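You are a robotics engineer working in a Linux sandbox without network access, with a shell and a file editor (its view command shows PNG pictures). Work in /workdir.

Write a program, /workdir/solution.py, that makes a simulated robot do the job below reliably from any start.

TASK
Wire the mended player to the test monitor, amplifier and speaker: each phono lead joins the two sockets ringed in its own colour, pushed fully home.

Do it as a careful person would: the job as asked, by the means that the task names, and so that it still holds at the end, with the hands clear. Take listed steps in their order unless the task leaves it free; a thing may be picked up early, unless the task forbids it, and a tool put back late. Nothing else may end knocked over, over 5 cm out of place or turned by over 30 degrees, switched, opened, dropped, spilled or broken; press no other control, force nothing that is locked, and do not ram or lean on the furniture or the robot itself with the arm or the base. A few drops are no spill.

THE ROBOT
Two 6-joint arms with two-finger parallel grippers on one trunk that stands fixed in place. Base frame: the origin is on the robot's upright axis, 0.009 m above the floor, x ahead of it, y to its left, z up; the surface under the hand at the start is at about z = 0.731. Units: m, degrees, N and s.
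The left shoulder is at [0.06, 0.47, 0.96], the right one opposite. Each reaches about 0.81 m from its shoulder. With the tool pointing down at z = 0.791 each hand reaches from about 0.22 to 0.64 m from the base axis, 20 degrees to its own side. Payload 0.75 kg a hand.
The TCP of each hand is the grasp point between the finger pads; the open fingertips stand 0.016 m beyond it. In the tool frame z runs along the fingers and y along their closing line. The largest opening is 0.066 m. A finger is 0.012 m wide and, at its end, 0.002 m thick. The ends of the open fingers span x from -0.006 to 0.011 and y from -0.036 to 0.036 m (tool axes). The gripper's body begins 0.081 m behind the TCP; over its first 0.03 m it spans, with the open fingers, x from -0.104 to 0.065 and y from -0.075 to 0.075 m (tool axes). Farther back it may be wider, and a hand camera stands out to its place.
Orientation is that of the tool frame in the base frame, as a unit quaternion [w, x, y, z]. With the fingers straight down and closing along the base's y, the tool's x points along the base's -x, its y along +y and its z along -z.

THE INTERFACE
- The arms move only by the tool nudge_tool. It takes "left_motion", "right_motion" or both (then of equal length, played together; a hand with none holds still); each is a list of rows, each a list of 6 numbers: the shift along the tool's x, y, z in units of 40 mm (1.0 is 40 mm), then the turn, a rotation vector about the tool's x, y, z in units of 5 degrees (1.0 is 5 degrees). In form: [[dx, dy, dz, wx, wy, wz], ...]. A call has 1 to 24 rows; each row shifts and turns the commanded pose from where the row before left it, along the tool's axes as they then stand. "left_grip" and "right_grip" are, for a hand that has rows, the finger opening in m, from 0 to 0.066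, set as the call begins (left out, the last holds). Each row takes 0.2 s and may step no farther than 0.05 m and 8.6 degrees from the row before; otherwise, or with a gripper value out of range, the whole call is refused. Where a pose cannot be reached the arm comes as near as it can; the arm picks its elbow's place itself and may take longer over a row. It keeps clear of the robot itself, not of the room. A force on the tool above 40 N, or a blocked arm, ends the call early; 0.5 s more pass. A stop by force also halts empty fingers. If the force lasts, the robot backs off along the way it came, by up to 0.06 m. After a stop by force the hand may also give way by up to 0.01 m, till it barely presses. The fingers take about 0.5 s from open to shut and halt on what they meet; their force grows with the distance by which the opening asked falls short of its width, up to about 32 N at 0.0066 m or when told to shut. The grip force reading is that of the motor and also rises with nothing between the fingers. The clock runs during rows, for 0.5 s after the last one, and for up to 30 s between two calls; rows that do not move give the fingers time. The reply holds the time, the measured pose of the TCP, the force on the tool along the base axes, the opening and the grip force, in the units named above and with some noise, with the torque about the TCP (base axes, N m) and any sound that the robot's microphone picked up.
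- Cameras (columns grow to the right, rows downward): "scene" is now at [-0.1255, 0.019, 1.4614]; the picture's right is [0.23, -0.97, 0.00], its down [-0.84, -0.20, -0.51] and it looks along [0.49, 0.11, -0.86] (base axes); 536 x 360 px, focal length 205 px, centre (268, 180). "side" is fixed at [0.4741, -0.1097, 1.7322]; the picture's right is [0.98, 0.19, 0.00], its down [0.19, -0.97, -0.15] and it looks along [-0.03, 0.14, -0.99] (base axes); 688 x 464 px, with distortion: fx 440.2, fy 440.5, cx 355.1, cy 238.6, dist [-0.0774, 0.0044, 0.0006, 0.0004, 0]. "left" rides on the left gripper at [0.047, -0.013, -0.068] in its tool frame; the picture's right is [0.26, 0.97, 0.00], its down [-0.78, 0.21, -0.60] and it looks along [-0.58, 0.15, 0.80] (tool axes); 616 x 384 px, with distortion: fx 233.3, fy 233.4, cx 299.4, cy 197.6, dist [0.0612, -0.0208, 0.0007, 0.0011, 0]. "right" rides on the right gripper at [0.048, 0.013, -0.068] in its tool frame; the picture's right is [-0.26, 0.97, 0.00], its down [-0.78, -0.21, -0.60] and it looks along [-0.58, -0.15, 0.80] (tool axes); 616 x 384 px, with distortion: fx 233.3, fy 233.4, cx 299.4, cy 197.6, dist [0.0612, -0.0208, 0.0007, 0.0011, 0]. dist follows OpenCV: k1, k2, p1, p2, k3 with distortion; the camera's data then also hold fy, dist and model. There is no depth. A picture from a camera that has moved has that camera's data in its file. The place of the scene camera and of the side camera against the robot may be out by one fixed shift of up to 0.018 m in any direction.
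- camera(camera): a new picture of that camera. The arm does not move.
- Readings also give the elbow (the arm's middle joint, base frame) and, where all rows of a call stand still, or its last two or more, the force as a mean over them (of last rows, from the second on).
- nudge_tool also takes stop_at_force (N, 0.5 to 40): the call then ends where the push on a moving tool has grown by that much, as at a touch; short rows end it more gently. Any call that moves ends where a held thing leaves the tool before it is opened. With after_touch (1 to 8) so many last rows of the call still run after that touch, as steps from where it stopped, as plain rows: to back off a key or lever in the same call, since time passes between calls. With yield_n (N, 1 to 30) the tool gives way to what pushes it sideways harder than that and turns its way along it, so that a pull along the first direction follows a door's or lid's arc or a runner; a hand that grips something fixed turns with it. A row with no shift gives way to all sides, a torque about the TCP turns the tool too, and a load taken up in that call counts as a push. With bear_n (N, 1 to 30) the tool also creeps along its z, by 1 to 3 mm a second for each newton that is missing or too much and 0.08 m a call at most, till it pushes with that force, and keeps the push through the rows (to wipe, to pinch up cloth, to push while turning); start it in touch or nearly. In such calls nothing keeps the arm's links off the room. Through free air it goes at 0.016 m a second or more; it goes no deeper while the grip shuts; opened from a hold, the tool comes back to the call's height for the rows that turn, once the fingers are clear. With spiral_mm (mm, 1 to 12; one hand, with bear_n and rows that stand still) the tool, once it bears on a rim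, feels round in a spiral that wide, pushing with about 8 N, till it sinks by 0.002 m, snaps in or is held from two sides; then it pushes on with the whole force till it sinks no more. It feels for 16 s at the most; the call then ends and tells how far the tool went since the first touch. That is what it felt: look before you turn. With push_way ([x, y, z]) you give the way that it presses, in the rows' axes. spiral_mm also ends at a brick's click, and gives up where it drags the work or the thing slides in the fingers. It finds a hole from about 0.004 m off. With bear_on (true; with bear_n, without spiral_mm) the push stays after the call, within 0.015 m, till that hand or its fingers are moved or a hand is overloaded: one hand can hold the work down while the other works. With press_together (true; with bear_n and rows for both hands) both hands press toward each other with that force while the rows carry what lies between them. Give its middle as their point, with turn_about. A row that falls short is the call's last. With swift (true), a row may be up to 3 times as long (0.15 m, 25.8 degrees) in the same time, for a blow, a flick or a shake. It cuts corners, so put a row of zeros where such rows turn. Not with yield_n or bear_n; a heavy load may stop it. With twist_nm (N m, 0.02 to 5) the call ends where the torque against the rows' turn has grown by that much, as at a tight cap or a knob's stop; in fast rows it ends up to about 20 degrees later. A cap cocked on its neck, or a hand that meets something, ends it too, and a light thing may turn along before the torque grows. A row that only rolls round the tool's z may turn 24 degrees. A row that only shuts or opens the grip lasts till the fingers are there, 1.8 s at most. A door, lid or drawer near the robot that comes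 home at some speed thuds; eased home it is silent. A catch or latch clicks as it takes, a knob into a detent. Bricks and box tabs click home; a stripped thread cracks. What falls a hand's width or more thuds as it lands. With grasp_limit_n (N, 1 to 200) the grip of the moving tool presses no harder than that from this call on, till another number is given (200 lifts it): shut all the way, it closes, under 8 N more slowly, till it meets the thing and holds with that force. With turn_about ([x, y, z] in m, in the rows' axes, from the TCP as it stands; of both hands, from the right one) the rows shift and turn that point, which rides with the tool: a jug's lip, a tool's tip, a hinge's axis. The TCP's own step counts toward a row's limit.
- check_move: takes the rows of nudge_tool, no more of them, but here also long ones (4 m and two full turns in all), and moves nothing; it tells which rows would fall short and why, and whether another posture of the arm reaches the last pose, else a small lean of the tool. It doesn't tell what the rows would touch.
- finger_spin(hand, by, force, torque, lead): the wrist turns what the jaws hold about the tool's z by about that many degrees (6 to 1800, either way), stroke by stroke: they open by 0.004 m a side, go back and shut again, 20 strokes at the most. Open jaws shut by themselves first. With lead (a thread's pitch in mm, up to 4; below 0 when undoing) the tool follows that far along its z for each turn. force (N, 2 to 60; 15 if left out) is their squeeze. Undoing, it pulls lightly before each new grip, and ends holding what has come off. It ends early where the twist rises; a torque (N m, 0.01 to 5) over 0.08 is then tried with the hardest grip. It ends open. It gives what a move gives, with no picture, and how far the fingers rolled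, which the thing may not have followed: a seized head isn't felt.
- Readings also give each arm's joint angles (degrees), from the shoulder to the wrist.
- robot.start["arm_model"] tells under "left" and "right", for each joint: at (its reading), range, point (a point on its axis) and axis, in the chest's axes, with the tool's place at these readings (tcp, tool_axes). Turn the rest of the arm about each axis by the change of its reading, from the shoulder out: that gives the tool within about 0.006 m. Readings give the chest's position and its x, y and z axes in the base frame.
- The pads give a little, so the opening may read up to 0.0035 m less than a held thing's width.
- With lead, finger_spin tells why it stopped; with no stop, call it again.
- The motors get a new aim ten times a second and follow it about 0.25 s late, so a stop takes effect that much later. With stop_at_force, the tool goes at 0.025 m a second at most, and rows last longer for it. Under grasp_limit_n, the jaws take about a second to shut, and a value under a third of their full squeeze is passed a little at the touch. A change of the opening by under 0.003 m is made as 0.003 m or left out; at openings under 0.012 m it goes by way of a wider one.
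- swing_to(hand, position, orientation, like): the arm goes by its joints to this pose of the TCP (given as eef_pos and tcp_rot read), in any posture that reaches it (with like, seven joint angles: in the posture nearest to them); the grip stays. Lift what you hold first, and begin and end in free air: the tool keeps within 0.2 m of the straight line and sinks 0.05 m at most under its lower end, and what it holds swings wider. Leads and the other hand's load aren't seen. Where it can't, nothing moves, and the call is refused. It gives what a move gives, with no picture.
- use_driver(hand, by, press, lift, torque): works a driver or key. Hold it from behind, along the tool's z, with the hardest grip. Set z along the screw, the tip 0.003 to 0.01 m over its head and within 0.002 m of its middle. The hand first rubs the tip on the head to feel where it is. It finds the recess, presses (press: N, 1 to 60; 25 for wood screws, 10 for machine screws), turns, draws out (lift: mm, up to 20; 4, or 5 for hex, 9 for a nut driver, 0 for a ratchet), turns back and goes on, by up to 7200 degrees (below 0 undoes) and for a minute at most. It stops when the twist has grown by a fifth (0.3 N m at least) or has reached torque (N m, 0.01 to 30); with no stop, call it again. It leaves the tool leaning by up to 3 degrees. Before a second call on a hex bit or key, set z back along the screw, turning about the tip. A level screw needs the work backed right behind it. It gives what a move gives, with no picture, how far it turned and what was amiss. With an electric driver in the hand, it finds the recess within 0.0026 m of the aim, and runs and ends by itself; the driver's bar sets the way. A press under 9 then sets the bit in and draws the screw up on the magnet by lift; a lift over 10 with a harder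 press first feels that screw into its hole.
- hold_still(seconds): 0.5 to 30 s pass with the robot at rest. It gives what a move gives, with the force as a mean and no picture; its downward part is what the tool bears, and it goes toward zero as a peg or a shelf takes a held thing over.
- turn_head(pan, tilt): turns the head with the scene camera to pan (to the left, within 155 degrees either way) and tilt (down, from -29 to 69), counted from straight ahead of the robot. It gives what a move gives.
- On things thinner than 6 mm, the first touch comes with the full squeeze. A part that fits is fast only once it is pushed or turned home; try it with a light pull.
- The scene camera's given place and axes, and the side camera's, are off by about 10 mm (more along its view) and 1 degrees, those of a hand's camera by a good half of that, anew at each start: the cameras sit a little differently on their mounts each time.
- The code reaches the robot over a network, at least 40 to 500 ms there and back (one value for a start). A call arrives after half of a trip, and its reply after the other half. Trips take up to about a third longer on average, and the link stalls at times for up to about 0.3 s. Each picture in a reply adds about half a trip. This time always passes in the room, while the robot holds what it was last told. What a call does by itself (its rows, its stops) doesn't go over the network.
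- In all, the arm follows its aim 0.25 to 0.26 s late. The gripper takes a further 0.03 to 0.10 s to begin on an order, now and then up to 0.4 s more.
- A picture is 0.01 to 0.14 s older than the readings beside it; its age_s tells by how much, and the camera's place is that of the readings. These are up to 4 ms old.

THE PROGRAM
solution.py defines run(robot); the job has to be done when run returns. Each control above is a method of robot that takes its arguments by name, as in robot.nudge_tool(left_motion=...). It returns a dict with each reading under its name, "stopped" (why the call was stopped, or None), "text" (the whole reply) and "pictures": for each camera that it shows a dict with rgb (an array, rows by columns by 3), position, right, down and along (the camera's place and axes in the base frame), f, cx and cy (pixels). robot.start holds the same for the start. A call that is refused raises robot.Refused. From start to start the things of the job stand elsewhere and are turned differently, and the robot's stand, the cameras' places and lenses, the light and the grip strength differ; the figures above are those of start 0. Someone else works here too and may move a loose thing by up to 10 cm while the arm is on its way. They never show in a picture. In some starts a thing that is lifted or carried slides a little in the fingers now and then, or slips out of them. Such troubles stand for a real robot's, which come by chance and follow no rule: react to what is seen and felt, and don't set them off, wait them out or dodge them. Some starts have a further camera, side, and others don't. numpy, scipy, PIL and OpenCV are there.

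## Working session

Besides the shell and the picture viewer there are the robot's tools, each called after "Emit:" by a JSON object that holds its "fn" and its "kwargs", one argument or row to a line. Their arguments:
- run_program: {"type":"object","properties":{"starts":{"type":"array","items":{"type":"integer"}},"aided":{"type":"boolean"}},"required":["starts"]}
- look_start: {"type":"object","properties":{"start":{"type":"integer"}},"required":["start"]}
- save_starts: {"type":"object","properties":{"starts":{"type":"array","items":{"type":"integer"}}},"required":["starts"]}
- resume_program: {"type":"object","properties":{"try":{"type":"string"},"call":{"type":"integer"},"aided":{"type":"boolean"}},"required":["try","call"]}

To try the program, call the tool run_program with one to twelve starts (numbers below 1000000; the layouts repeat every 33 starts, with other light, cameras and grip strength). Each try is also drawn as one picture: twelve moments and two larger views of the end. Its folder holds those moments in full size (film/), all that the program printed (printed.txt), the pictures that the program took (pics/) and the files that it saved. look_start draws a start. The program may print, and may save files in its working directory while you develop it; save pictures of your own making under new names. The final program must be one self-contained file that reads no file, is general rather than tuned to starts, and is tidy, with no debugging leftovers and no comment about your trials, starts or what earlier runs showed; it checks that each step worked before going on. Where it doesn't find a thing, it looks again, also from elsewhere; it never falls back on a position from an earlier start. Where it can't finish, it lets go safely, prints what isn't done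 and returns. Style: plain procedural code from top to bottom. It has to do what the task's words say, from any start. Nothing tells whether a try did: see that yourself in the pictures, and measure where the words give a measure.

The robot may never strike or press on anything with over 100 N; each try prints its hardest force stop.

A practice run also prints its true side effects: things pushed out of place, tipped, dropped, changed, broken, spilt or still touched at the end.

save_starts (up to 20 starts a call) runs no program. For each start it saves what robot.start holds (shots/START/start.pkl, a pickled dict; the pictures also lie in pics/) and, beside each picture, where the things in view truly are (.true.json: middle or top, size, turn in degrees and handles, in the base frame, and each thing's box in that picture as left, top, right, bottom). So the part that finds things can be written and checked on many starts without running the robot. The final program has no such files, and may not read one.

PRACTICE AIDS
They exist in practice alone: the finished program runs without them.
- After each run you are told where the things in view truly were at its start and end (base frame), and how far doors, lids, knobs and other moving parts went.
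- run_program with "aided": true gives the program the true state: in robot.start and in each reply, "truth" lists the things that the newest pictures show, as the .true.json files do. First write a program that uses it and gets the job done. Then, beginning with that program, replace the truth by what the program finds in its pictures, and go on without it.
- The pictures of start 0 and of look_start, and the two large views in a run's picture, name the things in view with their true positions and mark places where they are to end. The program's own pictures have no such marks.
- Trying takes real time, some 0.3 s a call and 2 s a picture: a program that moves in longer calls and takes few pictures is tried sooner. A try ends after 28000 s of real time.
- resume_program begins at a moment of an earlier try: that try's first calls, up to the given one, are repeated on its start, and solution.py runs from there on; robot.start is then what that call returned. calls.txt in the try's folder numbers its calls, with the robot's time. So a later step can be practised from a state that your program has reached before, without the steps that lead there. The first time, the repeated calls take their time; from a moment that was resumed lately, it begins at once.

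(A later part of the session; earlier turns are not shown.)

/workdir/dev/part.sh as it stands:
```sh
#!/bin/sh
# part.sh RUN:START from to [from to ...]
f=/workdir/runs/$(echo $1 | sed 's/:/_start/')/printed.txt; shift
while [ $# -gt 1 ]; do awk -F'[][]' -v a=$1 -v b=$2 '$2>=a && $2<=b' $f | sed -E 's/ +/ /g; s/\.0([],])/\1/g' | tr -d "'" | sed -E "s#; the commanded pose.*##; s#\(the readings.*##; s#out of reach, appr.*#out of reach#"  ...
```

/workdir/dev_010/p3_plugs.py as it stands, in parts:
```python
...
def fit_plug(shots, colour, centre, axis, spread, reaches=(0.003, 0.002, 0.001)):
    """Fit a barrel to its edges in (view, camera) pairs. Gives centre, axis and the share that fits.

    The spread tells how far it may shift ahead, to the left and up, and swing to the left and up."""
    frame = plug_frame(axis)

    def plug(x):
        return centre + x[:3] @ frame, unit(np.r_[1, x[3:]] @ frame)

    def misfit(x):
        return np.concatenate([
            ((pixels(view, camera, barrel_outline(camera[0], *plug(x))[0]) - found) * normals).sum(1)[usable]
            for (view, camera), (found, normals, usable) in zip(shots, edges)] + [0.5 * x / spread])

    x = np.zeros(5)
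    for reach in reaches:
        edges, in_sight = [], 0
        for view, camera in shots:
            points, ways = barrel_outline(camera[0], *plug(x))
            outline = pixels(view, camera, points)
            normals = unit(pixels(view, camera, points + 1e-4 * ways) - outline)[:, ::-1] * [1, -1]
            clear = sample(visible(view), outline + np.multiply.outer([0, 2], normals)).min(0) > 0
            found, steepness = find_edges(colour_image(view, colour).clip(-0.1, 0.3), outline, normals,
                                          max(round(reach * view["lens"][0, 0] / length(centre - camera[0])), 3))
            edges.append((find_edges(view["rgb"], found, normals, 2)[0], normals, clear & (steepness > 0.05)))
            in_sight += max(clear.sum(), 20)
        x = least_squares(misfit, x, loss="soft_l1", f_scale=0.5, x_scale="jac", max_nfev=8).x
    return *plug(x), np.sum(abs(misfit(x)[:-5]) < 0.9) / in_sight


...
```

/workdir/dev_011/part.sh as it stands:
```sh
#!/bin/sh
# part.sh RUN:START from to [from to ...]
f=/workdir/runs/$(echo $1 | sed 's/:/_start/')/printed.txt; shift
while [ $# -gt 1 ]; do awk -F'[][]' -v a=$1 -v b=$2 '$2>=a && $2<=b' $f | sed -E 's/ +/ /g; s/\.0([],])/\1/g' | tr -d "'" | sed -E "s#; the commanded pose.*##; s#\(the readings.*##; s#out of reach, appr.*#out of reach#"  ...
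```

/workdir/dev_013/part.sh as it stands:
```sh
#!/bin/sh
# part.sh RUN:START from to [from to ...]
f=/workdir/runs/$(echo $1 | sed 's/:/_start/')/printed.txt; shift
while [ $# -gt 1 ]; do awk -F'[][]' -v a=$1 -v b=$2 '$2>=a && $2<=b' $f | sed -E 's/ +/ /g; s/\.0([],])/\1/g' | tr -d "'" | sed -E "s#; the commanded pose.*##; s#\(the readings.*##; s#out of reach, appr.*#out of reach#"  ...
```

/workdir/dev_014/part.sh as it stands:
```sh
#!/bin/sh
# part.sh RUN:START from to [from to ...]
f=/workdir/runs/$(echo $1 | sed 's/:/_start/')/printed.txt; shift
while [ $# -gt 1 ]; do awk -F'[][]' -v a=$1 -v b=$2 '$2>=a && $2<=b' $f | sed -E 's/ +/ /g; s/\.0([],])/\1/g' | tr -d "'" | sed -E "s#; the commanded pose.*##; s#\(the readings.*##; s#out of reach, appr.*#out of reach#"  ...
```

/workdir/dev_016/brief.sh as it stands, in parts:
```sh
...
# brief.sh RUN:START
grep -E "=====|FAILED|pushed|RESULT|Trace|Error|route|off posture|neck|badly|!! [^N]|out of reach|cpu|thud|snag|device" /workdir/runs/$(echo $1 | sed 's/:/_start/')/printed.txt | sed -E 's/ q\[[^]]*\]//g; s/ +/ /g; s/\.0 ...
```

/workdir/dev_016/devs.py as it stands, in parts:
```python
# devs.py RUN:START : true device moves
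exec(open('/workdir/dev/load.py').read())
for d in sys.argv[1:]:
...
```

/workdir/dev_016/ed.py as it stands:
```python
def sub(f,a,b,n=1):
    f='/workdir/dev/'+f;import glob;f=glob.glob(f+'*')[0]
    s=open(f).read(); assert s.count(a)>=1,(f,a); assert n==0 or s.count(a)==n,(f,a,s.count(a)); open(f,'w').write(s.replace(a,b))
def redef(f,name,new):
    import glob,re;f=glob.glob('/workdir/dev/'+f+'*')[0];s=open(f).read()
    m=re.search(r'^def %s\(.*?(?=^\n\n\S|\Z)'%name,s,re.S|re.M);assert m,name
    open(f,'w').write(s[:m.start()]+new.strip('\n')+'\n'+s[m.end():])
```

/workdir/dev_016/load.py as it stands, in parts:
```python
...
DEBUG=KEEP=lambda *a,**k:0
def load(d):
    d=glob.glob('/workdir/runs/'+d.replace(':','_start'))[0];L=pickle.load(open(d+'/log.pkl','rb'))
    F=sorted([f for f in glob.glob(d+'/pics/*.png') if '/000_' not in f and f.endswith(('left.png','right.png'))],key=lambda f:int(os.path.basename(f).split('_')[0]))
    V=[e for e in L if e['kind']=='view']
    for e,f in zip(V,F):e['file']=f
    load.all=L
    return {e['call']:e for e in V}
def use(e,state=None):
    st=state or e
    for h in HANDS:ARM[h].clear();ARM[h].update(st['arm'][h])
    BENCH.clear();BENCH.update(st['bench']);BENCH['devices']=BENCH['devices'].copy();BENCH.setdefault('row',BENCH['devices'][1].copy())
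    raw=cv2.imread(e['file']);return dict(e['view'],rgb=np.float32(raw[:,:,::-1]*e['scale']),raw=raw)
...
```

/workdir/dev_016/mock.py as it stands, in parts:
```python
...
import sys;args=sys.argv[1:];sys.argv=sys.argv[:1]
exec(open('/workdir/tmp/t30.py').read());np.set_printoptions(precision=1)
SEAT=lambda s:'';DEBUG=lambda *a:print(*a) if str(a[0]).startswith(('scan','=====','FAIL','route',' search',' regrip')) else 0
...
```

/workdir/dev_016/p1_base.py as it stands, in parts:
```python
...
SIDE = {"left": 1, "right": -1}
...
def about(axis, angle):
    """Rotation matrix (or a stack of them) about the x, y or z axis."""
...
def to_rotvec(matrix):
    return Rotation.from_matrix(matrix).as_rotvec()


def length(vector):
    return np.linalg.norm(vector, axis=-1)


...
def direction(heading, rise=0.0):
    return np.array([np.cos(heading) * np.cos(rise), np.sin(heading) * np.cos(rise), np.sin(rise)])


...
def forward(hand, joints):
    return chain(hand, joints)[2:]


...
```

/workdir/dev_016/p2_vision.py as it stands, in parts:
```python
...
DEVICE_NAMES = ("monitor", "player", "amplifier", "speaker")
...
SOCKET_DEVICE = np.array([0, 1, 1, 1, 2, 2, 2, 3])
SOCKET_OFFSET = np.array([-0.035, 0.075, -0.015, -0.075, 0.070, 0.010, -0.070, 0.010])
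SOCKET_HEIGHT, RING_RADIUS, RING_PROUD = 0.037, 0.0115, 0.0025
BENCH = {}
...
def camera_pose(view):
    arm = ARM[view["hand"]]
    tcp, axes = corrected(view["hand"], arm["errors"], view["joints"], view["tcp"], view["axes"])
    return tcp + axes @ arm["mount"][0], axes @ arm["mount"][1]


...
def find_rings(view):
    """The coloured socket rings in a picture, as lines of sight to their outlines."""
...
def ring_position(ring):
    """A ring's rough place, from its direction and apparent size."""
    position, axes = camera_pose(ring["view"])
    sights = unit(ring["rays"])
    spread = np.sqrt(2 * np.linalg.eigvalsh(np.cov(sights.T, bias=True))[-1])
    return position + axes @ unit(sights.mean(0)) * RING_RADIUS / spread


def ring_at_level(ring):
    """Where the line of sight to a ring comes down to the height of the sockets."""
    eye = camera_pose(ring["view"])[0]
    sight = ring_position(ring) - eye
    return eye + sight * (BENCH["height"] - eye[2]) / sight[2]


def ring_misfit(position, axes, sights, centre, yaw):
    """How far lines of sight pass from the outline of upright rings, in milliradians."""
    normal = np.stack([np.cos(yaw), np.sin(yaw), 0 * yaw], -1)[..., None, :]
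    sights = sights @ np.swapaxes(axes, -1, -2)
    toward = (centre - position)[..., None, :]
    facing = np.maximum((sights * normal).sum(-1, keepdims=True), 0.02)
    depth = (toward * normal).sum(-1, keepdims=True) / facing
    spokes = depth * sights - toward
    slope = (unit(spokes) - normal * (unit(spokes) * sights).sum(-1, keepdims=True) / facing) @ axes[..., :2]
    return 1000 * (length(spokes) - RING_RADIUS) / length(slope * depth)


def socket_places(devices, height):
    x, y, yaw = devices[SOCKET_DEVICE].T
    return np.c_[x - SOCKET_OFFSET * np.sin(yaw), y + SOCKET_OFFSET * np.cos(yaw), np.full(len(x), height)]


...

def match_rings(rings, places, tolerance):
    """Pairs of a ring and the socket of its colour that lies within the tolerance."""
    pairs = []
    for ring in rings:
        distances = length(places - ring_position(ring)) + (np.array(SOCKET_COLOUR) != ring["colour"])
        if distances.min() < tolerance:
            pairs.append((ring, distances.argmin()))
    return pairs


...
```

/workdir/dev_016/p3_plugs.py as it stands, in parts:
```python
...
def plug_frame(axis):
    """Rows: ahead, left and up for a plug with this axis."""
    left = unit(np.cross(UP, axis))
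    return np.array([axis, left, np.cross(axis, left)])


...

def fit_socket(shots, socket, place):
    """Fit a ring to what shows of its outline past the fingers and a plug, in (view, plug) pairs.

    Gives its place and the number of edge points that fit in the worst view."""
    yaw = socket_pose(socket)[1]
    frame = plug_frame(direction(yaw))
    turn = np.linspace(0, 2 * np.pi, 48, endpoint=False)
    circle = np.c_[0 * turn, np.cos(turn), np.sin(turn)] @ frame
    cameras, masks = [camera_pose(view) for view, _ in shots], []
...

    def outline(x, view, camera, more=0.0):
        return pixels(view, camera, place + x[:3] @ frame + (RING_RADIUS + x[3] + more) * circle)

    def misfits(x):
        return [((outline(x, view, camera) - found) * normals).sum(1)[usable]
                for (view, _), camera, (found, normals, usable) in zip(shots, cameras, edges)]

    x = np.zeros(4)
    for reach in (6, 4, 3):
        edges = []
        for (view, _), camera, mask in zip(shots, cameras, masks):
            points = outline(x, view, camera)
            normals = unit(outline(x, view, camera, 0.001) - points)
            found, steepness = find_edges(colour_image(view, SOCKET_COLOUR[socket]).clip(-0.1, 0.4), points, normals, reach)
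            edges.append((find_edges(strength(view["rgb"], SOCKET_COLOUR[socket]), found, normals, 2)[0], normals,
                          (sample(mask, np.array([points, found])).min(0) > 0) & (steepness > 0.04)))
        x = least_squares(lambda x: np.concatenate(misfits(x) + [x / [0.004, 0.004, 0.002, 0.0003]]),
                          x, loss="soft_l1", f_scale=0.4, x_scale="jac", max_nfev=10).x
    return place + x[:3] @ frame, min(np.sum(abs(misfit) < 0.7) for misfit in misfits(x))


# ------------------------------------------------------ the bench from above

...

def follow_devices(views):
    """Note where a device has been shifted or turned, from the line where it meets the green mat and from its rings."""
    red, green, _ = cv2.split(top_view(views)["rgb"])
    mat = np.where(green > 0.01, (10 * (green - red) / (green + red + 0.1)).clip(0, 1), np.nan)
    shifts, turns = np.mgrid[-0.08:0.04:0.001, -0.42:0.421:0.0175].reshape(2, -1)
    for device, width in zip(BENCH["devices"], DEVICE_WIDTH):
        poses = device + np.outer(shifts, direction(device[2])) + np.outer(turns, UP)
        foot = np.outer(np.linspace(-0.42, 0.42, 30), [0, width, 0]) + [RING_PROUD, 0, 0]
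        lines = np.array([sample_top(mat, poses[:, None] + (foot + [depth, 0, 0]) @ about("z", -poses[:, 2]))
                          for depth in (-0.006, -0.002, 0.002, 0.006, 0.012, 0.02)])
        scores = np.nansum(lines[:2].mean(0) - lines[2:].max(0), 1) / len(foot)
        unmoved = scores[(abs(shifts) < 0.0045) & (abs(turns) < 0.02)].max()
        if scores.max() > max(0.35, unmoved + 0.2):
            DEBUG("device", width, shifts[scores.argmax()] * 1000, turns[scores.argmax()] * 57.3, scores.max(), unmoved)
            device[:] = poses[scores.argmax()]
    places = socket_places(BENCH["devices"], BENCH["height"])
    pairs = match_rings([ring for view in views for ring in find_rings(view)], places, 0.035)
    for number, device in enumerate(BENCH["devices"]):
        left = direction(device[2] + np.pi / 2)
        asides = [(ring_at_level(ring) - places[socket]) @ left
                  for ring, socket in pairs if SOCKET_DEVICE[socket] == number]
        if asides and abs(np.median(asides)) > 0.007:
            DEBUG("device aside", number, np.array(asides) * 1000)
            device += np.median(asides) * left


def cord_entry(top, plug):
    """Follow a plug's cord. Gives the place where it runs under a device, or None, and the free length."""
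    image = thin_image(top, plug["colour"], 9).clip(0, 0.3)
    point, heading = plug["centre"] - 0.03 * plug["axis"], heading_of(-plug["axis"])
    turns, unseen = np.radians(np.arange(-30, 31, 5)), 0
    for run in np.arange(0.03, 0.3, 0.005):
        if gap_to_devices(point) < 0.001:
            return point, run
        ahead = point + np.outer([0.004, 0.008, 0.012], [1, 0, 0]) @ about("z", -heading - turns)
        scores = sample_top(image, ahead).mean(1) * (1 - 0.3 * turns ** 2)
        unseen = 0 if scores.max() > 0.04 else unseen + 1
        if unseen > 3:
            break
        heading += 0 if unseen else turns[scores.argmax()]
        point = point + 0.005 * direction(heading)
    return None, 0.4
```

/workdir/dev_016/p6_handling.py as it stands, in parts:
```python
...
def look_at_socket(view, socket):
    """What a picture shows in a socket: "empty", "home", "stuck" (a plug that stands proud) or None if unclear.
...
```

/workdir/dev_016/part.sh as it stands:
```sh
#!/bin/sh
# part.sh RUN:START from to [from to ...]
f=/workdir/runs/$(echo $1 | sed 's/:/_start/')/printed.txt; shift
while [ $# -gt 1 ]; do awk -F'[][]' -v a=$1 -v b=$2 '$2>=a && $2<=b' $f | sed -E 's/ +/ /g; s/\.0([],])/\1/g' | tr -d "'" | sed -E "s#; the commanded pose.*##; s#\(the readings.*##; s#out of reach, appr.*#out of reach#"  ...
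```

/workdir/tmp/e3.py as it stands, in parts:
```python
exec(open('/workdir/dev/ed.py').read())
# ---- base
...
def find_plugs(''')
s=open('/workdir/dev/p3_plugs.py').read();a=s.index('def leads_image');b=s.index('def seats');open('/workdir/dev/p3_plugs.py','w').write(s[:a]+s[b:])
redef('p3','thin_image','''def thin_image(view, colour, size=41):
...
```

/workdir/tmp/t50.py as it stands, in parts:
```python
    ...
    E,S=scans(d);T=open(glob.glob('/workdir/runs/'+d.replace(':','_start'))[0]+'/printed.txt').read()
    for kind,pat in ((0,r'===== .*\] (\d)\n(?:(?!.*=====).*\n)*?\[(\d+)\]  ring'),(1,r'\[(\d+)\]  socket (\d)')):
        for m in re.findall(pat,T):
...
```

```bash
cd /workdir && cat > tmp/t70.py <<'E'
exec(open('/workdir/dev/load.py').read());np.set_printoptions(precision=1)
for d in sorted(glob.glob('/workdir/runs/01[46]_start*')):
    if not os.path.exists(d+'/log.pkl'):continue
    L=pickle.load(open(d+'/log.pkl','rb'));P=[];cur=[]
    for e in L:
        if e['kind']=='push':
            if cur and e['call']>cur[-1]['call']+1:P.append(cur);cur=[]
            cur.append(e)
    if cur:P.append(cur)
    txt=open(d+'/printed.txt').read();out=[]
    for p in P:
        s=next((e for e in p if e['snapped']),None);h=p[0]['hand']
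        e=p[max(0,[x is s for x in p].index(True)-1)] if s else p[-1]
        a=e['arm'][h];blk='[%d]   !! stopped'%(p[-1]['call']+1) in txt
        lagv=length(forward(h,a['aim'])[0]-forward(h,a['joints'])[0])
        out.append('%s%+.0f:%s%.0fN/%.0fmm'%(h[0],a['tcp'][1]*100,'' if s else 'X',e['est'],lagv*1000))
        if blk:
            a=p[-1]['arm'][h];out[-1]+='[B %.0fmm %s]'%(length(forward(h,a['aim'])[0]-forward(h,a['joints'])[0])*1000,np.degrees(a['aim']-a['joints']))
    print(d[-11:],' '.join(out))
E
python3 tmp/t70.py
```

```text
014_start11 r-41:11N/21mm r-29:10N/20mm r-22:12N/26mm r-6:17N/54mm l+24:22N/43mm l+11:X5N/16mm l+3:17N/70mm l+12:16N/55mm r-16:11N/30mm
014_start12 r-43:10N/15mm r-32:12N/12mm r-24:12N/13mm l+8:11N/38mm r-18:7N/9mm l-1:9N/35mm l+19:20N/35mm r-7:9N/36mm
014_start14 r-40:9N/12mm r-21:14N/30mm l+11:14N/38mm l+25:12N/20mm r+2:9N/43mm r-14:12N/35mm r-3:12N/50mm r-28:13N/22mm
014_start15 r-13:9N/22mm l+20:13N/28mm r-22:12N/22mm r-33:14N/20mm l+32:14N/19mm l+11:13N/39mm r+3:15N/70mm r-8:14N/43mm
014_start16 r-15:11N/24mm r+1:10N/41mm l+29:12N/20mm r-23:9N/17mm r-9:7N/21mm l+9:13N/46mm l+18:11N/28mm r-33:14N/18mm
014_start18 l+6:12N/51mm r+1:17N/73mm r-16:8N/18mm r-10:16N/48mm l+15:20N/62mm l+27:14N/28mm r-23:16N/30mm r-33:11N/13mm
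014_start20 r-14:13N/33mm l+18:16N/42mm r-22:13N/26mm r-31:16N/27mm r+3:10N/45mm r-8:13N/44mm l+9:X22N/78mm[B 78mm [ 7.  -1.  -0.1  3.6  0.7 -1. ]] l+9:16N/60mm l+33:14N/23mm
014_start21 l+3:19N/66mm r-40:20N/17mm r-18:12N/24mm r-2:16N/61mm l+12:19N/48mm r-12:13N/36mm l+23:10N/18mm r-26:7N/10mm
014_start22 r-17:8N/20mm r-0:12N/48mm r-11:7N/19mm l+28:21N/46mm l+7:14N/61mm l+16:13N/42mm r-37:18N/23mm r-26:17N/26mm
014_start23 r-22:16N/30mm l+30:14N/32mm l+19:20N/53mm l+10:16N/62mm r-14:10N/25mm r-8:15N/52mm r-32:9N/15mm l+5:X19N/82mm[B 82mm [ 6.8 -0.5 -0.6  3.3 -1.6 -0.7]] l+5:18N/78mm[B 79mm [ 6.9 -0.2 -0.9  1.9  0.5 -0.3]]
014_start24 l+21:10N/21mm l+1:12N/50mm r-31:11N/18mm r-23:10N/19mm r-42:21N/31mm r-17:9N/21mm l+10:22N/71mm r-7:11N/36mm
016_start13 r-43:X16N/20mm r-26:13N/21mm r-40:22N/28mm r-5:16N/62mm r-21:12N/27mm l+6:10N/41mm l+14:23N/69mm[B 71mm [ 6.8 -0.5 -1.3  2.8  0.9 -0.7]] l+26:19N/36mm r-15:18N/56mm
016_start17 l+10:9N/30mm l+22:23N/51mm r-38:15N/19mm l+5:X19N/84mm[B 84mm [ 7.1 -1.2  0.5  2.8 -0.9 -1.5]] r-13:17N/60mm r-2:10N/54mm r-27:8N/27mm r-19:10N/33mm l+5:13N/62mm
016_start18 l+15:20N/59mm l+27:13N/24mm r-35:14N/18mm r-23:11N/19mm l+6:X20N/81mm[B 81mm [ 6.9 -0.9 -0.8  2.5  0.  -0.3]] l+6:13N/53mm r+1:13N/62mm r-16:13N/36mm r-10:12N/45mm
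016_start20 r-22:14N/27mm r-31:14N/25mm l+30:13N/24mm l+18:17N/44mm r-12:14N/36mm r+3:14N/62mm l+9:14N/50mm r-8:13N/43mm
016_start25 l+30:21N/36mm l+17:19N/52mm r+3:15N/65mm r-13:17N/42mm r-31:19N/26mm r-21:18N/31mm l+8:18N/67mm r-8:16N/51mm
016_start26 r-23:12N/27mm l+30:16N/32mm l+18:17N/41mm l+9:9N/32mm r-15:17N/41mm r-9:12N/37mm r+1:14N/61mm r-32:8N/13mm
016_start27 r-20:11N/19mm r-30:15N/23mm l+30:21N/36mm l+18:15N/35mm l+10:11N/39mm r-6:X13N/39mm r-6:16N/48mm r+4:13N/54mm r-12:15N/37mm
016_start28 r-47:22N/27mm r-36:14N/16mm r-29:13N/20mm r-12:12N/33mm l+16:22N/59mm l+3:10N/36mm r-21:9N/17mm l-5:X13N/61mm r-4:19N/70mm
016_start29 l+1:18N/74mm
016_start30 l+16:20N/59mm l+5:18N/72mm r-46:17N/18mm r-34:14N/17mm r-4:X0N/15mm r-4:15N/50mm r-27:21N/29mm r-21:10N/13mm r-10:15N/40mm
016_start32 r-16:8N/21mm r+0:17N/82mm r-24:10N/21mm r-35:9N/16mm l+18:18N/48mm l+30:21N/38mm l+9:12N/44mm r-10:12N/44mm
/016_start7 r-43:23N/28mm r-32:17N/26mm r-9:12N/33mm r-25:16N/30mm r-18:9N/21mm r-5:X11N/43mm l-4:10N/50mm l+5:X6N/24mm l+7:X20N/80mm[B 80mm [ 7.2 -1.2 -0.9  2.4  0.4 -0.4]] l+19:21N/44mm
```

```bash
cd /workdir && cat > tmp/t71.py <<'E'
exec(open('/workdir/dev/load.py').read());np.set_printoptions(precision=1)
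R=[]
for d in sorted(glob.glob('/workdir/runs/01[46]_start*')):
    if not os.path.exists(d+'/log.pkl'):continue
    L=pickle.load(open(d+'/log.pkl','rb'));P=[];cur=[]
    for e in L:
        if e['kind']=='push':
            if cur and e['call']>cur[-1]['call']+1:P.append(cur);cur=[]
            cur.append(e)
    if cur:P.append(cur)
    for p in P:
        n=[e['snapped'] for e in p];k=n.index(True)-1 if True in n else len(p)-1
        if k<12:continue
        h=p[0]['hand'];e=p[k];a=e['arm'][h];F=plug_frame(e['way']);BENCH.update(e['bench'])
        s=np.argmin(length(socket_places(BENCH['devices'],BENCH['height'])-a['tcp']))
        f=np.mean([x['arm'][h]['force'] for x in p[k-3:k+1]],0)@F.T
        a0=p[0]['arm'][h];rot=np.degrees(to_rotvec(a['axes']@a0['axes'].T))@F.T
        lean=np.degrees(np.arccos(-a0['axes'][2,2]))
        R.append([s,SIDE[h],True in n,e['est'],*f,*(e['aside']@F.T)[1:]*1000,e['depth']*1000-11,*rot,lean,np.degrees(a['joints'][3]),np.degrees(a['joints'][4])])
R=np.array(R);np.save('tmp/t71.npy',R)
print('s side n | snapped est fx fy fz y z depth roll pitch yaw lean q4 q5')
for s in range(8):
  for sd in (1,-1):
    m=(R[:,0]==s)&(R[:,1]==sd)
    if m.any():print(s,sd,m.sum(),R[m,2:].mean(0),'sd',R[m,3:10].std(0))
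print(R[R[:,0]==1][:,2:]);print(R[(R[:,0]==2)&(R[:,1]==1)][:,2:])
E
python3 tmp/t71.py
```

```text
s side n | snapped est fx fy fz y z depth roll pitch yaw lean q4 q5
0 1 22 [  1.   16.8 -11.8  -3.9  -3.4  -0.2   0.4  -1.2   0.    0.2  -0.4  44.  -66.9 -24.2] sd [4.3 3.5 1.4 1.2 0.9 0.4 2. ]
1 1 24 [  0.9  15.4 -11.9  -4.7  -2.5   1.7   0.5   1.2   0.1   0.1  -0.1  34.1  11.   22.3] sd [4.8 3.9 1.8 1.8 3.1 0.7 4.5]
2 1 23 [  0.8  14.2 -10.7  -5.2  -2.6   0.4   0.4  -0.7  -0.1   0.2  -0.2  36.3   3.4  22.6] sd [3.6 2.9 2.1 1.4 0.9 0.6 2.7]
2 -1 4 [  0.8  13.1 -17.   -3.7   0.5  -3.4   2.    3.2   0.1  -0.2  -0.2  30.7  13.   30.6] sd [3.7 3.5 1.1 1.  3.3 2.6 5.1]
3 1 3 [  0.7  18.3 -14.1  -5.8  -1.9   1.6   2.1  -2.1   0.    0.2   0.4  33.4  23.9  33.3] sd [0.2 2.7 2.1 1.6 0.4 0.5 3. ]
3 -1 21 [  1.   13.3 -15.5  -2.8   0.3  -0.6   0.3   0.4   0.1   0.1  -0.1  37.5 -18.1  24.8] sd [2.5 2.6 1.7 1.5 0.8 0.6 1.3]
4 -1 23 [  1.   12.2 -13.2  -1.5  -0.9   0.4   0.4  -1.8   0.1   0.1   0.   33.6 -37.   30.9] sd [3.2 4.2 1.4 1.  0.8 0.4 3. ]
5 -1 22 [  1.   12.4 -11.9  -0.7  -1.3   0.1   0.3  -2.2  -0.1   0.1   0.2  38.3  -9.1  10.2] sd [3.3 3.1 1.4 1.1 0.6 0.6 1.6]
6 -1 22 [  1.   12.6 -11.4  -0.4  -1.6  -0.    0.5   0.1   0.1  -0.   -0.1  37.3  11.1   0.1] sd [2.8 3.1 0.9 1.3 0.5 0.5 1.9]
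7 -1 23 [  1.   15.2 -11.    0.3  -2.9   0.6   0.7   1.5   0.1  -0.1   0.   43.   52.  -18.6] sd [4.5 3.7 0.6 1.5 1.2 0.6 5.9]
[[   0.     4.6   -5.8   -4.5   -2.2   12.8    1.4   15.7    0.2   -0.4    1.7   33.1   45.1   44. ]
 [   1.    16.3  -14.6   -3.3   -1.     0.7   -0.2    0.1   -0.1    0.    -0.    19.5   20.5   44. ]
 [   1.    11.1   -9.    -2.8   -1.4    0.     0.8   -1.2    0.3    0.2   -0.1   35.9   46.7   43.2]
 [   1.    13.8  -11.5   -3.    -0.8    0.2   -0.1   -0.4   -0.1    0.4    0.2   35.1   49.4   31.4]
 [   1.    13.2   -9.5   -4.1   -1.9    1.3    0.2   -0.2   -0.1    0.1   -0.1   23.2   35.2   30.8]
 [   1.    10.8   -6.1   -4.8   -2.9    0.    -0.2   -0.5    0.1    0.3   -0.5   42.6 -108.8  -33.9]
 [   1.    20.5  -13.1   -7.1   -4.4    0.7   -0.1   -0.7    0.2    0.2   -0.2   37.2   52.4   34.6]
 [   1.    16.3  -10.    -6.    -4.8    0.5    1.1   -1.8    0.1    0.4   -0.2   27.5   39.4   33. ]
 [   1.    18.8  -12.4   -7.    -4.     0.1    0.9   -6.5   -0.1   -0.    -0.9   37.    61.7   30.5]
 [   1.    13.3   -9.7   -4.8   -1.7   -0.2    0.    -2.9   -0.5   -0.    -0.7   24.4   29.3   42.7]
 [   1.    19.6  -16.    -3.9   -2.9    0.8    0.3    0.1    0.1    0.5   -0.5   35.4   53.1   32.3]
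 [   1.    22.2  -17.4   -6.     0.1    0.5    0.6    0.5    0.6    0.2   -0.3   28.    32.8   42. ]
 [   1.    22.5  -14.3   -8.8   -6.5    1.4    0.8    0.6   -0.1   -0.1   -0.6   33.6   48.1   35.7]
 [   1.     9.    -5.4   -4.8   -0.7    0.3    0.8   -0.2    0.3   -0.3   -0.5   44.7 -113.6  -31.7]
 [   1.    20.2  -14.3   -6.6   -6.     2.1    0.1    0.5    0.5    0.3    0.1   36.9   50.9   35.2]
 [   1.    16.5  -10.6   -7.4   -3.9    1.5   -0.    -1.5    0.3    0.2   -0.5   35.6   59.9   31.2]
 [   1.    19.   -15.8   -3.4   -2.8    1.1    0.1    5.5    0.     0.3    0.3   35.3   52.4   33.4]
 [   1.    16.5  -10.7   -5.9   -3.7    0.5    0.9    0.1   -0.3   -0.1   -0.7   39.8 -113.1  -34.2]
 [   1.    14.5  -11.6   -4.1   -1.6    1.5    0.2    2.     0.2    0.2   -0.4   41.7 -105.4  -32. ]
 [   1.     9.9  -10.1   -1.2    0.     1.     0.9   -0.    -0.3   -0.    -0.2   33.7   37.    42.5]
 [   1.    17.7  -14.9   -2.6   -3.1   -0.3    1.6    2.2    0.2    0.5   -0.1   35.3   39.5   51.3]
 [   1.    17.9  -13.2   -4.2   -2.5    1.2   -0.    -0.4    0.1    0.3    0.    33.2   46.2   31.4]
 [   0.     6.    -7.1   -3.3   -1.5   10.4    2.3   10.9   -0.1   -0.2    0.9   34.9   42.4   43.9]
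 [   0.    20.3  -22.3   -2.2   -0.2    3.8   -0.8    7.4    0.1    0.7    0.4   35.  -138.   -46.2]]
[[   1.    16.6  -12.    -7.9   -2.9    0.9    0.     0.6   -0.     0.1   -0.7   35.2   40.6   33.7]
 [   1.     9.3   -8.1   -0.2   -2.5   -0.2   -0.2    0.3    0.     0.5   -0.2   38.9   44.2   40.2]
 [   1.    12.9   -9.7   -5.6   -3.1   -0.1    0.3   -0.9   -0.4   -0.1   -0.5   38.2 -121.5  -39.8]
 [   1.    13.2   -9.3   -6.6   -3.1    1.5    0.1   -1.     0.3    0.2   -0.8   42.1 -123.7  -42.7]
 [   1.    12.1   -9.9   -3.6   -1.1    1.5    1.1    1.1   -0.2   -0.2    0.3   35.    39.1   47.3]
 [   0.    21.8  -17.    -5.5   -4.3    0.7    0.6    1.2   -0.6    0.3   -0.3   25.2 -152.1  -45.4]
 [   1.    16.3  -11.1   -8.3   -4.4    0.2   -0.6    1.6   -0.1    1.    -0.2   35.4   45.    42.1]
 [   1.    19.5  -13.5   -6.9   -3.8    0.8    0.9   -1.6    0.3    0.2   -0.2   35.7   45.8   41. ]
 [   1.    14.5  -10.1   -6.    -5.5    1.1    1.1    2.2   -0.5    0.4   -0.1   23.9   16.5   42.6]
 [   1.    16.   -15.4   -2.6    0.9   -1.4    0.    -0.1    0.2    0.1   -0.2   26.8   28.3   47.6]
 [   1.    12.1   -9.7   -4.9   -1.7    0.7    0.7    1.3   -0.2   -0.1    0.    39.8   48.5   34.4]
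 [   1.    10.3   -6.3   -5.7   -3.1    1.4   -0.6   -3.2    0.1    0.4   -0.9   42.2 -120.7  -33.9]
 [   0.    18.9  -12.2   -8.8   -2.2   -2.2    1.5   -1.1   -0.1   -0.1   -0.6   32.4   30.5   43.2]
 [   1.    13.1  -11.8   -4.4   -2.1   -0.2    0.6   -1.4    0.    -0.    -0.8   39.9   41.2   24.3]
 [   0.    20.   -15.2   -5.3   -3.8   -0.1   -0.3    0.2    0.2    0.1   -0.3   36.8   41.4   47.7]
 [   1.    12.7  -12.1   -1.6   -2.1    1.6   -0.2    0.     0.4    0.8    0.4   37.4   40.5   48.9]
 [   1.    13.9  -11.9   -3.8   -2.5    0.1    0.1    0.1    0.4    0.6    0.4   34.2   43.4   43.4]
 [   1.    18.   -13.3   -5.7   -3.5   -0.2    0.2   -2.6   -0.4    0.4   -0.    42.4   56.5   42.7]
 [   1.     8.5   -6.7   -3.5   -1.1   -0.3    1.    -1.    -0.3    0.1   -0.2   24.8   26.7   46.8]
 [   1.    11.1   -6.9   -8.1   -2.6    0.5    0.9   -3.4   -0.2    0.1   -0.4   43.4   60.9   43.4]
 [   0.    13.1  -10.2   -4.2   -1.3    1.8    1.4  -10.9    0.     0.4    0.1   38.8   23.9   27. ]
 [   1.    12.1   -6.5   -6.    -2.8    0.4   -0.2   -1.2   -0.4   -0.1   -0.4   43.8 -119.7  -40. ]
 [   1.     9.6   -7.7   -3.7   -0.8    0.8    0.     2.7   -0.2   -0.4    0.    42.    43.    24.8]]
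```

```bash
cd /workdir && grep -n "badly" runs/016_start26/printed.txt | head; L=$(grep "badly" runs/016_start26/printed.txt | head -1 | sed 's/\[\([0-9]*\)\].*/\1/'); sh dev/part.sh 016:26 $((L-45)) $((L+110)) | cut -c1-170; cat tmp/t30.py
```

```text
260:[1230]  badly held True
274:[1308]  badly held True
288:[1385]  badly held True
305:[1462]  badly held True
320:[1542]  badly held True
[1188] look 1 [-2.3 -0.8 6.5] 12.762 [-2.7 -1.7 12.4] 0.938 0.938 0.12 0.028
[1192] look 1 [ 0.1 -1.4 1.1] 13.875 [-0.1 -0.1 0.2] 0.871 0.889 -0.165 0.017
[1195] at 0.013 [-0.2 0.4 0. ] [-0.8 0.4 2.1]
[1198] at 0 [-1.1 0. -1. ] [-2. -0.9 -1.6]
[1199] look 0 [ 0. 0.8 -0.5] 13.411 [-0.3 -0.1 0.4] 0.933 0.874 0.02 0.017
[1199] at 0 [-1.7 0.2 -0.4] [-2. -0.9 -1.6]
[1200] shut 10.9 [-1.3 0.2 0. ]
[1202] held [-0.1 -0.1 -0.2] [ -8.1 0.4 -11.2] 1.0 0.134 1
[1227] ring [-0.2 0.7 0.7] 48 2
[1230] held [ 0.1 0.1 -0.1] [-0.3 0.2 -0.5] 1.0 0.368 1
[1230] badly held True
[1230] FAILED push
[1264] scan 1 of 1 b(413,-342,126 c0.9)
[1264] ===== right 43/-15/0 c0.2 q[ -1 39 107 -135 -63 36] (blue, [413, -342], 126) -> right 43/None/0 c1.1 q[ 26 28 120 69 -20 -46] 7
[1268] look 1 [-3.6 3.5 1.1] 7.341 [-3.4 -3.6 9. ] 0.906 0.906 0.954 0.028
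[1273] look 0 [-2. -5.3 2.6] 9.957 [-2.6 -2.3 -0.4] 0.839 0.429 0.372 0.024
[1273] at 0.013 [-0.3 0.1 -0.6] [ 2.8 -0.7 1.2]
[1275] at 0 [0.5 0.2 0.1] [ 3.7 -0.2 2.7]
[1276] look 0 [ 0.8 -1.2 0.7] 8.565 [-0.6 -0.9 1.3] 0.812 0.389 0.178 0.024
[1276] at 0 [-0.2 1.2 0.4] [ 3.7 -0.2 2.7]
[1277] shut 11.1 [-1.8 0. 1.9]
[1279] held [ 3.4 -0.2 -4.5] [-5. -0.9 -6.2] 0.909 1.222 7
[1304] ring [-0.3 0.6 0.7] 48 2
[1308] held [ 0.2 -0.2 -0. ] [-0.6 0.5 -0.9] 1.0 0.966 1
[1308] badly held True
[1308] FAILED push
[1340] scan 1 of 1 b(409,-354,97 c0.4)
[1340] ===== right 43/0/0 c0.0 q[ -5 35 115 -126 -55 36] (blue, [409, -354], 97) -> right 43/None/0 c1.5 q[ 26 28 120 69 -20 -46] 7
exec(open('/workdir/dev/load.py').read())
import re
def scans(d):
    E=load(d);T=open(glob.glob('/workdir/runs/'+d.replace(':','_start'))[0]+'/printed.txt').read()
    ends=[int(m) for m in re.findall(r'\[(\d+)\] scan',T)];out=[]
    for e in ends:
        ids=[]
        for i in sorted([i for i in E if i<=e],reverse=True):
            v=E[i]['view']
            if v['opening']<0.06 or i<37 or len(ids)==10:break
            ids.append(i)
        if ids: out.append(ids[::-1])
    return E,out
def true_devices(E,upto):
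    D={}
    for i in sorted(E):
        for t in E[i]['truth'] or []:
            for k,n in enumerate(DEVICE_NAMES):
                if n in t['name'] and (i<=upto or k not in D):D[k]=t
    return np.array([np.r_[np.array(D[k]['centre'][:2])-[.082,.086,.086,.0855][k]*direction(np.radians(D[k]['yaw']+90))[:2],np.radians(D[k]['yaw']+90)] for k in range(4)])
def mat_map(views):
    grid, total, weight = mat_grid(0.003), 0, 1e-6
    for view in views:
        camera = camera_pose(view)
        spots, steepness = pixels(view, camera, grid), unit(camera[0] - grid)[..., 2]
        red, green, blue = cv2.split(cv2.GaussianBlur(view["rgb"], (0, 0), 0.7))
        layers = [(green > 1.15 * red + 0.03) & (green > 0.95*blue)] + [colour_image(view, colour) > 0.1 for colour in COLOURS]
        seen = sample(visible(view), spots) * (steepness > 0.3) * steepness ** 2
        total = total + seen * np.array([sample(np.float32(layer), spots) for layer in layers])
        weight = weight + seen
    return total / weight, weight > 0.01
if __name__=='__main__' and len(sys.argv)>1:
    L=[]
    for a in sys.argv[1:]:
        d,n=a.rsplit(':',1);E,S=scans(d);ids=S[int(n)]
        V=[use(E[i],E[ids[-1]]) for i in ids];t0=time.time();M,seen=mat_map(V);print(a,ids,time.time()-t0)
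        im=np.einsum('kij,kc->ijc',M,np.array([[0,90,0],[0,255,255],[255,255,255],[0,0,255],[255,100,0]])).clip(0,255);im[~seen]=(60,0,60)
        im=cv2.resize(np.uint8(im),None,fx=1,fy=1,interpolation=cv2.INTER_NEAREST)
        for (x,y,yaw),w in zip(BENCH['devices'],DEVICE_WIDTH):
            for s in(-1,1):cv2.circle(im,(int((y+s*w/2*np.cos(yaw)+.6)/.002),int((x-s*w/2*np.sin(yaw)-.1)/.002)),1,(255,0,255),-1)
        im=np.ascontiguousarray(im[::-1,::-1]);cv2.putText(im,a,(3,12),0,0.45,(255,255,0),1);L.append(im)
    if os.path.exists('tmp/a.png'):os.remove('tmp/a.png')
    grid(L,2,'tmp/a.png')
```

```bash
cd /workdir && sh dev/part.sh 016:30 425 490 | cut -c1-200; python3 tmp/t42.py 016:30 455 490 red player | cut -c1-200; cat > tmp/t72.py <<'E'
exec(open('/workdir/dev/load.py').read());np.set_printoptions(precision=1)
E=load('016:30')
for e in load.all:
    if 455<e['call']<485:
        a=e['arm']['right'];print(e['call'],e['kind'],a['tcp']*1000,np.degrees(a['joints']),np.degrees(a['aim']-a['joints']),a['force'])
E
python3 tmp/t72.py
```

```text
[432] !! None [heard: snap]
[434] pushed 18 2.901 16.169 [-9.5 1.4 -5.4] home
[438] socket 6 [-0.5 -1.2 0.8] 35 proud -1.492 0.594 TRUE [0.2 0.4 0.5] tilt 90
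[443] scan 4 of 4 r(424,-224,98) r(465,-225,76) w(453,-93,-64) w(496,-79,-68 c0.9)
[443] ===== right 35/30/0 c2.2 q[ 54 66 45 -37 73 104] (white, [496, -79], -68) -> right 35/None/0 c0.9 q[ 52 53 66 -39 44 74] 2
[447] look 1 [-0.6 0.5 -0. ] 6.152 [ 0.3 0.1 -0.3] 0.938 0.938 0.17 0.028
[451] look 1 [ 0.3 -0.4 -0.4] 5.757 [-0.1 -0. 0.4] 0.938 0.953 0.244 0.03
[454] at 0.013 [-0. 1.4 3.3] [ 3.6 4.3 -1.9]
[458] at 0 [-1.2 -0.3 -0.1] [-6.3 -7.5 2.8]
[459] look 0 [-0.3 0.3 0.4] 6.167 [-0.1 -0. 0.1] 0.969 0.948 0.18 0.03
[459] at 0 [-0.8 -0.2 -0.5] [-6.3 -7.5 2.8]
[460] shut 11.3 [2.8 4.4 2.5]
[462] held [-2.2 0.2 0.3] [-0.7 0.2 -1.1] 0.571 -0.53 7
[466] ring [-0.9 0.3 -0.4] 48 4
[468] held [ 0.2 -0. 0.2] [0.7 0.2 1. ] 0.714 -0.42 7
[472] ring [-0.6 0.4 -0.6] 0
[478] pushed 0 -20.691 0.0 [ 4.9 8.1 -4.3] tipped
[480] held [-0.5 0.2 -0. ] [-1.1 0.7 -1.7] 0.85 -0.303 1
[483] socket 2 no plug TRUE [-18.8 -33.7 -29.5] tilt 90
[487] check 2 -50 empty
459 view [([420.0, -219.0, 741.0], 7.0, 90), ([462.0, -220.0, 741.0], -13.0, 90), ([614.0, -22.0, 769.0], -88.0, 0)]
462 view [([420.0, -219.0, 741.0], 7.0, 90), ([462.0, -220.0, 741.0], -13.0, 90), ([614.0, -22.0, 769.0], -88.0, 0)]
466 view [([420.0, -219.0, 741.0], 7.0, 90), ([462.0, -220.0, 741.0], -13.0, 90), ([614.0, -22.0, 769.0], -88.0, 0)]
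468 view [([420.0, -219.0, 741.0], 7.0, 90), ([462.0, -220.0, 741.0], -13.0, 90), ([614.0, -22.0, 769.0], -88.0, 0)]
472 view [([420.0, -219.0, 741.0], 7.0, 90), ([462.0, -220.0, 741.0], -13.0, 90), ([614.0, -22.0, 769.0], -88.0, 0)]
478 -20.7 [ 0.1 -2.  -5.1] 0 [ 4.9  8.1 -4.3] 11.0
480 view [([420.0, -219.0, 741.0], 7.0, 90), ([462.0, -220.0, 741.0], -13.0, 90), ([614.0, -22.0, 769.0], -88.0, 0)]
483 view [([420.0, -219.0, 741.0], 7.0, 90), ([462.0, -220.0, 741.0], -13.0, 90), ([614.0, -22.0, 769.0], -88.0, 0)]
487 view [([420.0, -219.0, 741.0], 7.0, 90), ([462.0, -220.0, 741.0], -13.0, 90), ([614.0, -22.0, 769.0], -88.0, 0)]
489 view [([420.0, -219.0, 741.0], 7.0, 90), ([462.0, -220.0, 741.0], -13.0, 90), ([614.0, -22.0, 769.0], -88.0, 0)]
459 view [487.4 -70.4 755.7] [ 54.8  66.7  44.3 -38.1  75.  103.3] [ 0.4 -1.8  2.5  0.4 -1.2  0.8] [-6.3 -7.5  2.8]
462 view [486.5 -72.8 795.6] [ 54.7  62.   46.  -37.5  77.9 101.1] [ 0.5 -2.1  1.8  0.4 -0.9  0.6] [ 6.7 10.3 -3.7]
463 leg [485.5 -73.7 801.8] [ 54.4  56.   56.4 -38.3  69.   91.6] [ 0.4 -2.4  2.5  0.3 -1.5  0.5] [ 6.4 10.2 -2.9]
464 leg [480.4 -72.7 818.9] [ 54.   47.9  68.4 -39.1  57.8  83.1] [ 0.5 -1.7  1.2  0.5 -0.8  0.1] [ 6.2  8.  -2.7]
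465 leg [473.8 -69.9 835.2] [ 53.3  41.3  77.9 -39.3  47.2  74. ] [ 0.5 -1.5  0.8  0.2 -0.6  0.2] [ 4.3  7.9 -3.9]
466 view [473.8 -69.9 835.2] [ 53.3  41.3  77.9 -39.3  47.2  74. ] [ 0.5 -1.5  0.8  0.2 -0.6  0.2] [ 4.3  7.9 -3.9]
467 leg [477.1 -70.4 779.3] [ 53.   47.5  78.1 -43.9  41.9  79.8] [ 0.4 -1.2  1.   0.1 -0.8  0.4] [-1.1 -0.5  2.8]
468 view [477.1 -70.4 779.3] [ 53.   47.5  78.1 -43.9  41.9  79.8] [ 0.4 -1.2  1.   0.1 -0.8  0.4] [-1.1 -0.5  2.8]
472 view [475.4 -41.  784.6] [ 55.3  50.3  72.  -44.1  44.5  80.8] [ 0.7 -1.8  1.6  0.1 -0.9  1.1] [ 0.3 -0.4 -3.2]
478 push [476.8 -43.3 778.5] [ 54.9  50.8  72.  -43.6  43.9  80.1] [ 0.6 -2.1  1.4  0.1 -0.6  0.6] [ 4.9  8.1 -4.3]
480 view [481.9 -47.3 776. ] [ 54.4  51.5  71.2 -43.8  44.5  79.4] [ 0.5 -0.7  0.8  0.2 -0.6  0.7] [-5.1 -7.2  2.2]
483 view [446.9 -48.3 813.1] [ 57.6  44.1  77.8 -43.   47.7  80.7] [ 0.5 -1.8  1.3  0.1 -0.9  0.9] [ 5.9  6.7 -4. ]
```

```bash
cd /workdir && cat > tmp/t73.py <<'E'
import sys;args=sys.argv[1:];sys.argv=sys.argv[:1]
exec(open('/workdir/tmp/t30.py').read())
import inspect
src=open('/workdir/dev/p3_plugs.py').read();src=src[src.index('def fit_socket'):src.index('# ------------------------------------------------------ the bench from above')]
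src=src.replace('fit_socket','fit_socket2').replace('(RING_RADIUS + x[3] + more) * circle)','(RING_RADIUS + x[3] + more) * circle @ about("z", -x[4]))').replace('np.zeros(4)','np.zeros(5)').replace('0.0003]','0.0003, 0.1]').replace('return place + x[:3] @ frame, min','return place + x[:3] @ frame, yaw + x[4], min')
exec(src);_f=fit_socket;OUT=[]
def fit_socket(shots,socket,place):
    r=_f(shots,socket,place);OUT.append((r,fit_socket2(shots,socket,place)));return r
SEAT=lambda s:'';R=[]
for name in args:
    E=load(name);T=open(glob.glob('/workdir/runs/'+name.replace(':','_start'))[0]+'/printed.txt').read()
    looks={int(a):int(b) for a,b in re.findall(r'\[(\d+)\]  socket (\d)',T)}
    ids=[i for i in E if i>40];D0=E[ids[0]]['bench']['devices'].copy();first={};last={}
    for i in sorted(E):
        for t in E[i]['truth'] or []:
            for k,n in enumerate(DEVICE_NAMES):
                if n in t['name']:
                    y=np.radians(t['yaw']+90);first.setdefault(k,y);last[k]=y
        if i not in looks:continue
        v=use(E[i]);s=looks[i];k=SOCKET_DEVICE[s];OUT.clear();look_at_socket(v,s)
        if not OUT:continue
        a=max((o[0] for o in OUT),key=lambda f:f[1]);b=max((o[1] for o in OUT),key=lambda f:f[2])
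        R.append((v['opening']>0.05,a[1],b[2],np.degrees(b[1]-(D0[k,2]+last[k]-first[k])),np.degrees(last[k]-first[k]),*(b[0]-a[0])*1000,s,i,int(name[4:])))
R=np.array(R);np.save('tmp/t73.npy',R)
for w in (0,1):
  for lo in (15,25):
    m=(R[:,0]==w)&(R[:,2]>=lo);print(w,lo,m.sum(),np.median(R[m,3]),np.percentile(abs(R[m,3]),[50,90,97,100]),np.percentile(length(R[m,5:8]),[50,90,100]))
print(R[(abs(R[:,4])>2.5)|(abs(R[:,3])>4)][:30])
E
time python3 tmp/t73.py 016:7 016:13 016:17 016:20 016:25 016:28 016:30 016:32
```

```text
0 15 60 -0.09809407274629366 [0.52 1.63 2.16 3.35] [0.01 0.06 3.61]
0 25 58 -0.1032224486001056 [0.48 1.47 2.1  3.35] [0.01 0.04 3.61]
1 15 66 0.40893246172958697 [1.02 2.85 4.15 7.76] [0.08 0.55 6.19]
1 25 61 0.3546448873227421 [1.06 2.82 4.01 7.76] [0.07 0.44 1.5 ]
[[  0.    28.    28.     0.83   5.     0.     0.01   0.     3.   344.     7.  ]
 [  0.    27.    27.     1.34   5.    -0.04   0.     0.02   2.   771.     7.  ]
 [  0.    35.    35.    -3.35   8.    -0.01  -0.     0.01   7.   342.    13.  ]
 [  1.    28.    28.    -0.02   8.    -0.23   0.02  -0.01   7.   911.    13.  ]
 [  1.     9.     7.   -14.74   0.     0.98  -1.8   -1.07   6.   920.    13.  ]
 [  1.    15.    32.    -4.08   0.     1.46   0.06   0.36   6.   922.    13.  ]
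 [  1.     8.    22.    -5.51   0.     6.14  -0.33  -0.71   6.   926.    13.  ]
 [  1.    27.    27.    -7.76   0.    -0.64  -0.26  -0.24   0.   902.    17.  ]]
real	1m22.842s
user	1m19.998s
sys	0m2.954s
```

```bash
cd /workdir && cat > tmp/e20.py <<'E'
exec(open('/workdir/dev/ed.py').read())
redef('p2','ring_at_level','''
def ring_pose(ring):
    """A ring's place and its socket's heading, or None if it is too far off or not at the height of the sockets."""
    eye, axes = camera_pose(ring["view"])
    x = least_squares(lambda x: ring_misfit(eye, axes, ring["rays"], x[:3], x[3]),
                      np.r_[ring_position(ring), BENCH["row"][2]], x_scale="jac", max_nfev=20).x
    place = eye + (x[:3] - eye) * (BENCH["height"] - eye[2]) / (x[2] - eye[2])
    sound = length(place - eye) < 0.33 and length(place - x[:3]) < 0.02 and abs(x[3] - BENCH["row"][2]) < 0.9
    return (place, x[3]) if sound else None
''')
s=open('/workdir/dev/p2_vision.py').read()
a=s.index('def ring_pose');b=s.index('def ring_misfit');c=s.index('def socket_places')
s=s[:a]+s[b:c]+s[a:b]+s[c:]
open('/workdir/dev/p2_vision.py','w').write(s)
sub('p2','''def match_rings(''','''def device_pose(socket, place, yaw):
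    """Where a device stands if its socket has this pose."""
    return np.r_[place[:2] + SOCKET_OFFSET[socket] * np.array([np.sin(yaw), -np.cos(yaw)]), yaw]


def match_rings(''')
redef('p3','follow_devices','''
def follow_devices(views):
    """Note where a device has been shifted or turned, from the rings of its empty sockets."""
    places, poses = socket_places(BENCH["devices"], BENCH["height"]), collections.defaultdict(list)
    for ring, socket in match_rings([ring for view in views for ring in find_rings(view)], places, 0.08):
        pose = ring_pose(ring)
        if pose and socket not in BENCH["filled"]:
            poses[SOCKET_DEVICE[socket]].append(device_pose(socket, *pose))
    for device, seen in poses.items():
        if length((np.median(seen, 0) - BENCH["devices"][device]) * [1, 1, 0.15]) > 0.007:
            DEBUG("device", device, (np.median(seen, 0) - BENCH["devices"][device]) * [1000, 1000, 57.3], len(seen))
            BENCH["devices"][device] = np.median(seen, 0)
''')
s=open('/workdir/dev/p3_plugs.py').read()
a=s.index('def follow_devices');b=s.index('def cord_entry');f=s[a:b];open('/workdir/dev/p3_plugs.py','w').write(s[:a]+s[b:])
open('/workdir/dev/p2_vision.py','a').write('\n\n'+f.rstrip('\n')+'\n')
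E
python3 tmp/e20.py && cat > tmp/t74.py <<'E'
import sys;args=sys.argv[1:];sys.argv=sys.argv[:1]
exec(open('/workdir/tmp/t30.py').read());np.set_printoptions(precision=1)
N=0
for name in args:
    E=load(name);ids=[i for i in E if i>40];D0=E[ids[0]]['bench']['devices'].copy();first={};last={}
    for i in sorted(E):
        for t in E[i]['truth'] or []:
            for k,n in enumerate(DEVICE_NAMES):
                if n in t['name']:
                    y=np.radians(t['yaw']+90);p=np.r_[np.array(t['centre'][:2])-0.086*direction(y)[:2],y];first.setdefault(k,p);last[k]=p
        if i<=40 or i>700:continue
        v=use(E[i]);T=np.array([D0[k]+last[k]-first[k] for k in range(4)]);BENCH['devices']=T.copy();N+=1
        follow_devices([v])
        for k in range(4):
            if abs(BENCH['devices'][k]-T[k]).max()>0:
                ds=[round(float(length(ring_position(r)-camera_pose(v)[0])),2) for r,s in match_rings(find_rings(v),socket_places(T,BENCH['height']),0.08) if SOCKET_DEVICE[s]==k]
                print(name,i,k,(BENCH['devices'][k]-T[k])*[1000,1000,57.3],ds,round(v['opening'],3))
print(N)
E
(python3 tmp/t74.py 016:7 016:13 016:29 > tmp/o1 &  python3 tmp/t74.py 016:26 016:30 016:28 > tmp/o2; wait); wc -l tmp/o1 tmp/o2; tail -qn1 tmp/o1 tmp/o2; cat tmp/o1 tmp/o2 | awk 'NR%2==0' | head -50
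```

```text
  24 tmp/o1
   5 tmp/o2
  29 total
346
385
016:7 619 1 [ 11.5  -4.7 -23.3] [0.32] 0.024
016:13 141 2 [-7.4 -8.  -0.3] [0.21] 0.011
016:13 235 2 [-8.2 -2.4 -0.6] [0.18, 0.16] 0.011
016:13 240 2 [-11.3 -10.9  -0.3] [0.16] 0.011
016:13 272 2 [-7.6 -5.7 -0.2] [0.19, 0.16] 0.028
016:13 288 1 [ 8.9 13.5  0.3] [0.28] 0.028
016:13 309 3 [ 5.3 -2.9 -3.2] [0.16] 0.011
016:29 135 2 [2.4 1.6 3.7] [0.35, 0.3] 0.017
016:29 144 2 [ 1.7 -0.3  4.2] [0.36, 0.31] 0.011
016:29 444 3 [2.3 0.3 3.1] [0.28] 0.011
016:29 611 1 [ 9.2  6.  -0.1] [0.32] 0.024
346
016:28 215 1 [-8.2 -3.3  0.3] [0.15] 0.03
016:28 424 2 [ 5.4 -7.3 -0.1] [0.31] 0.011
```

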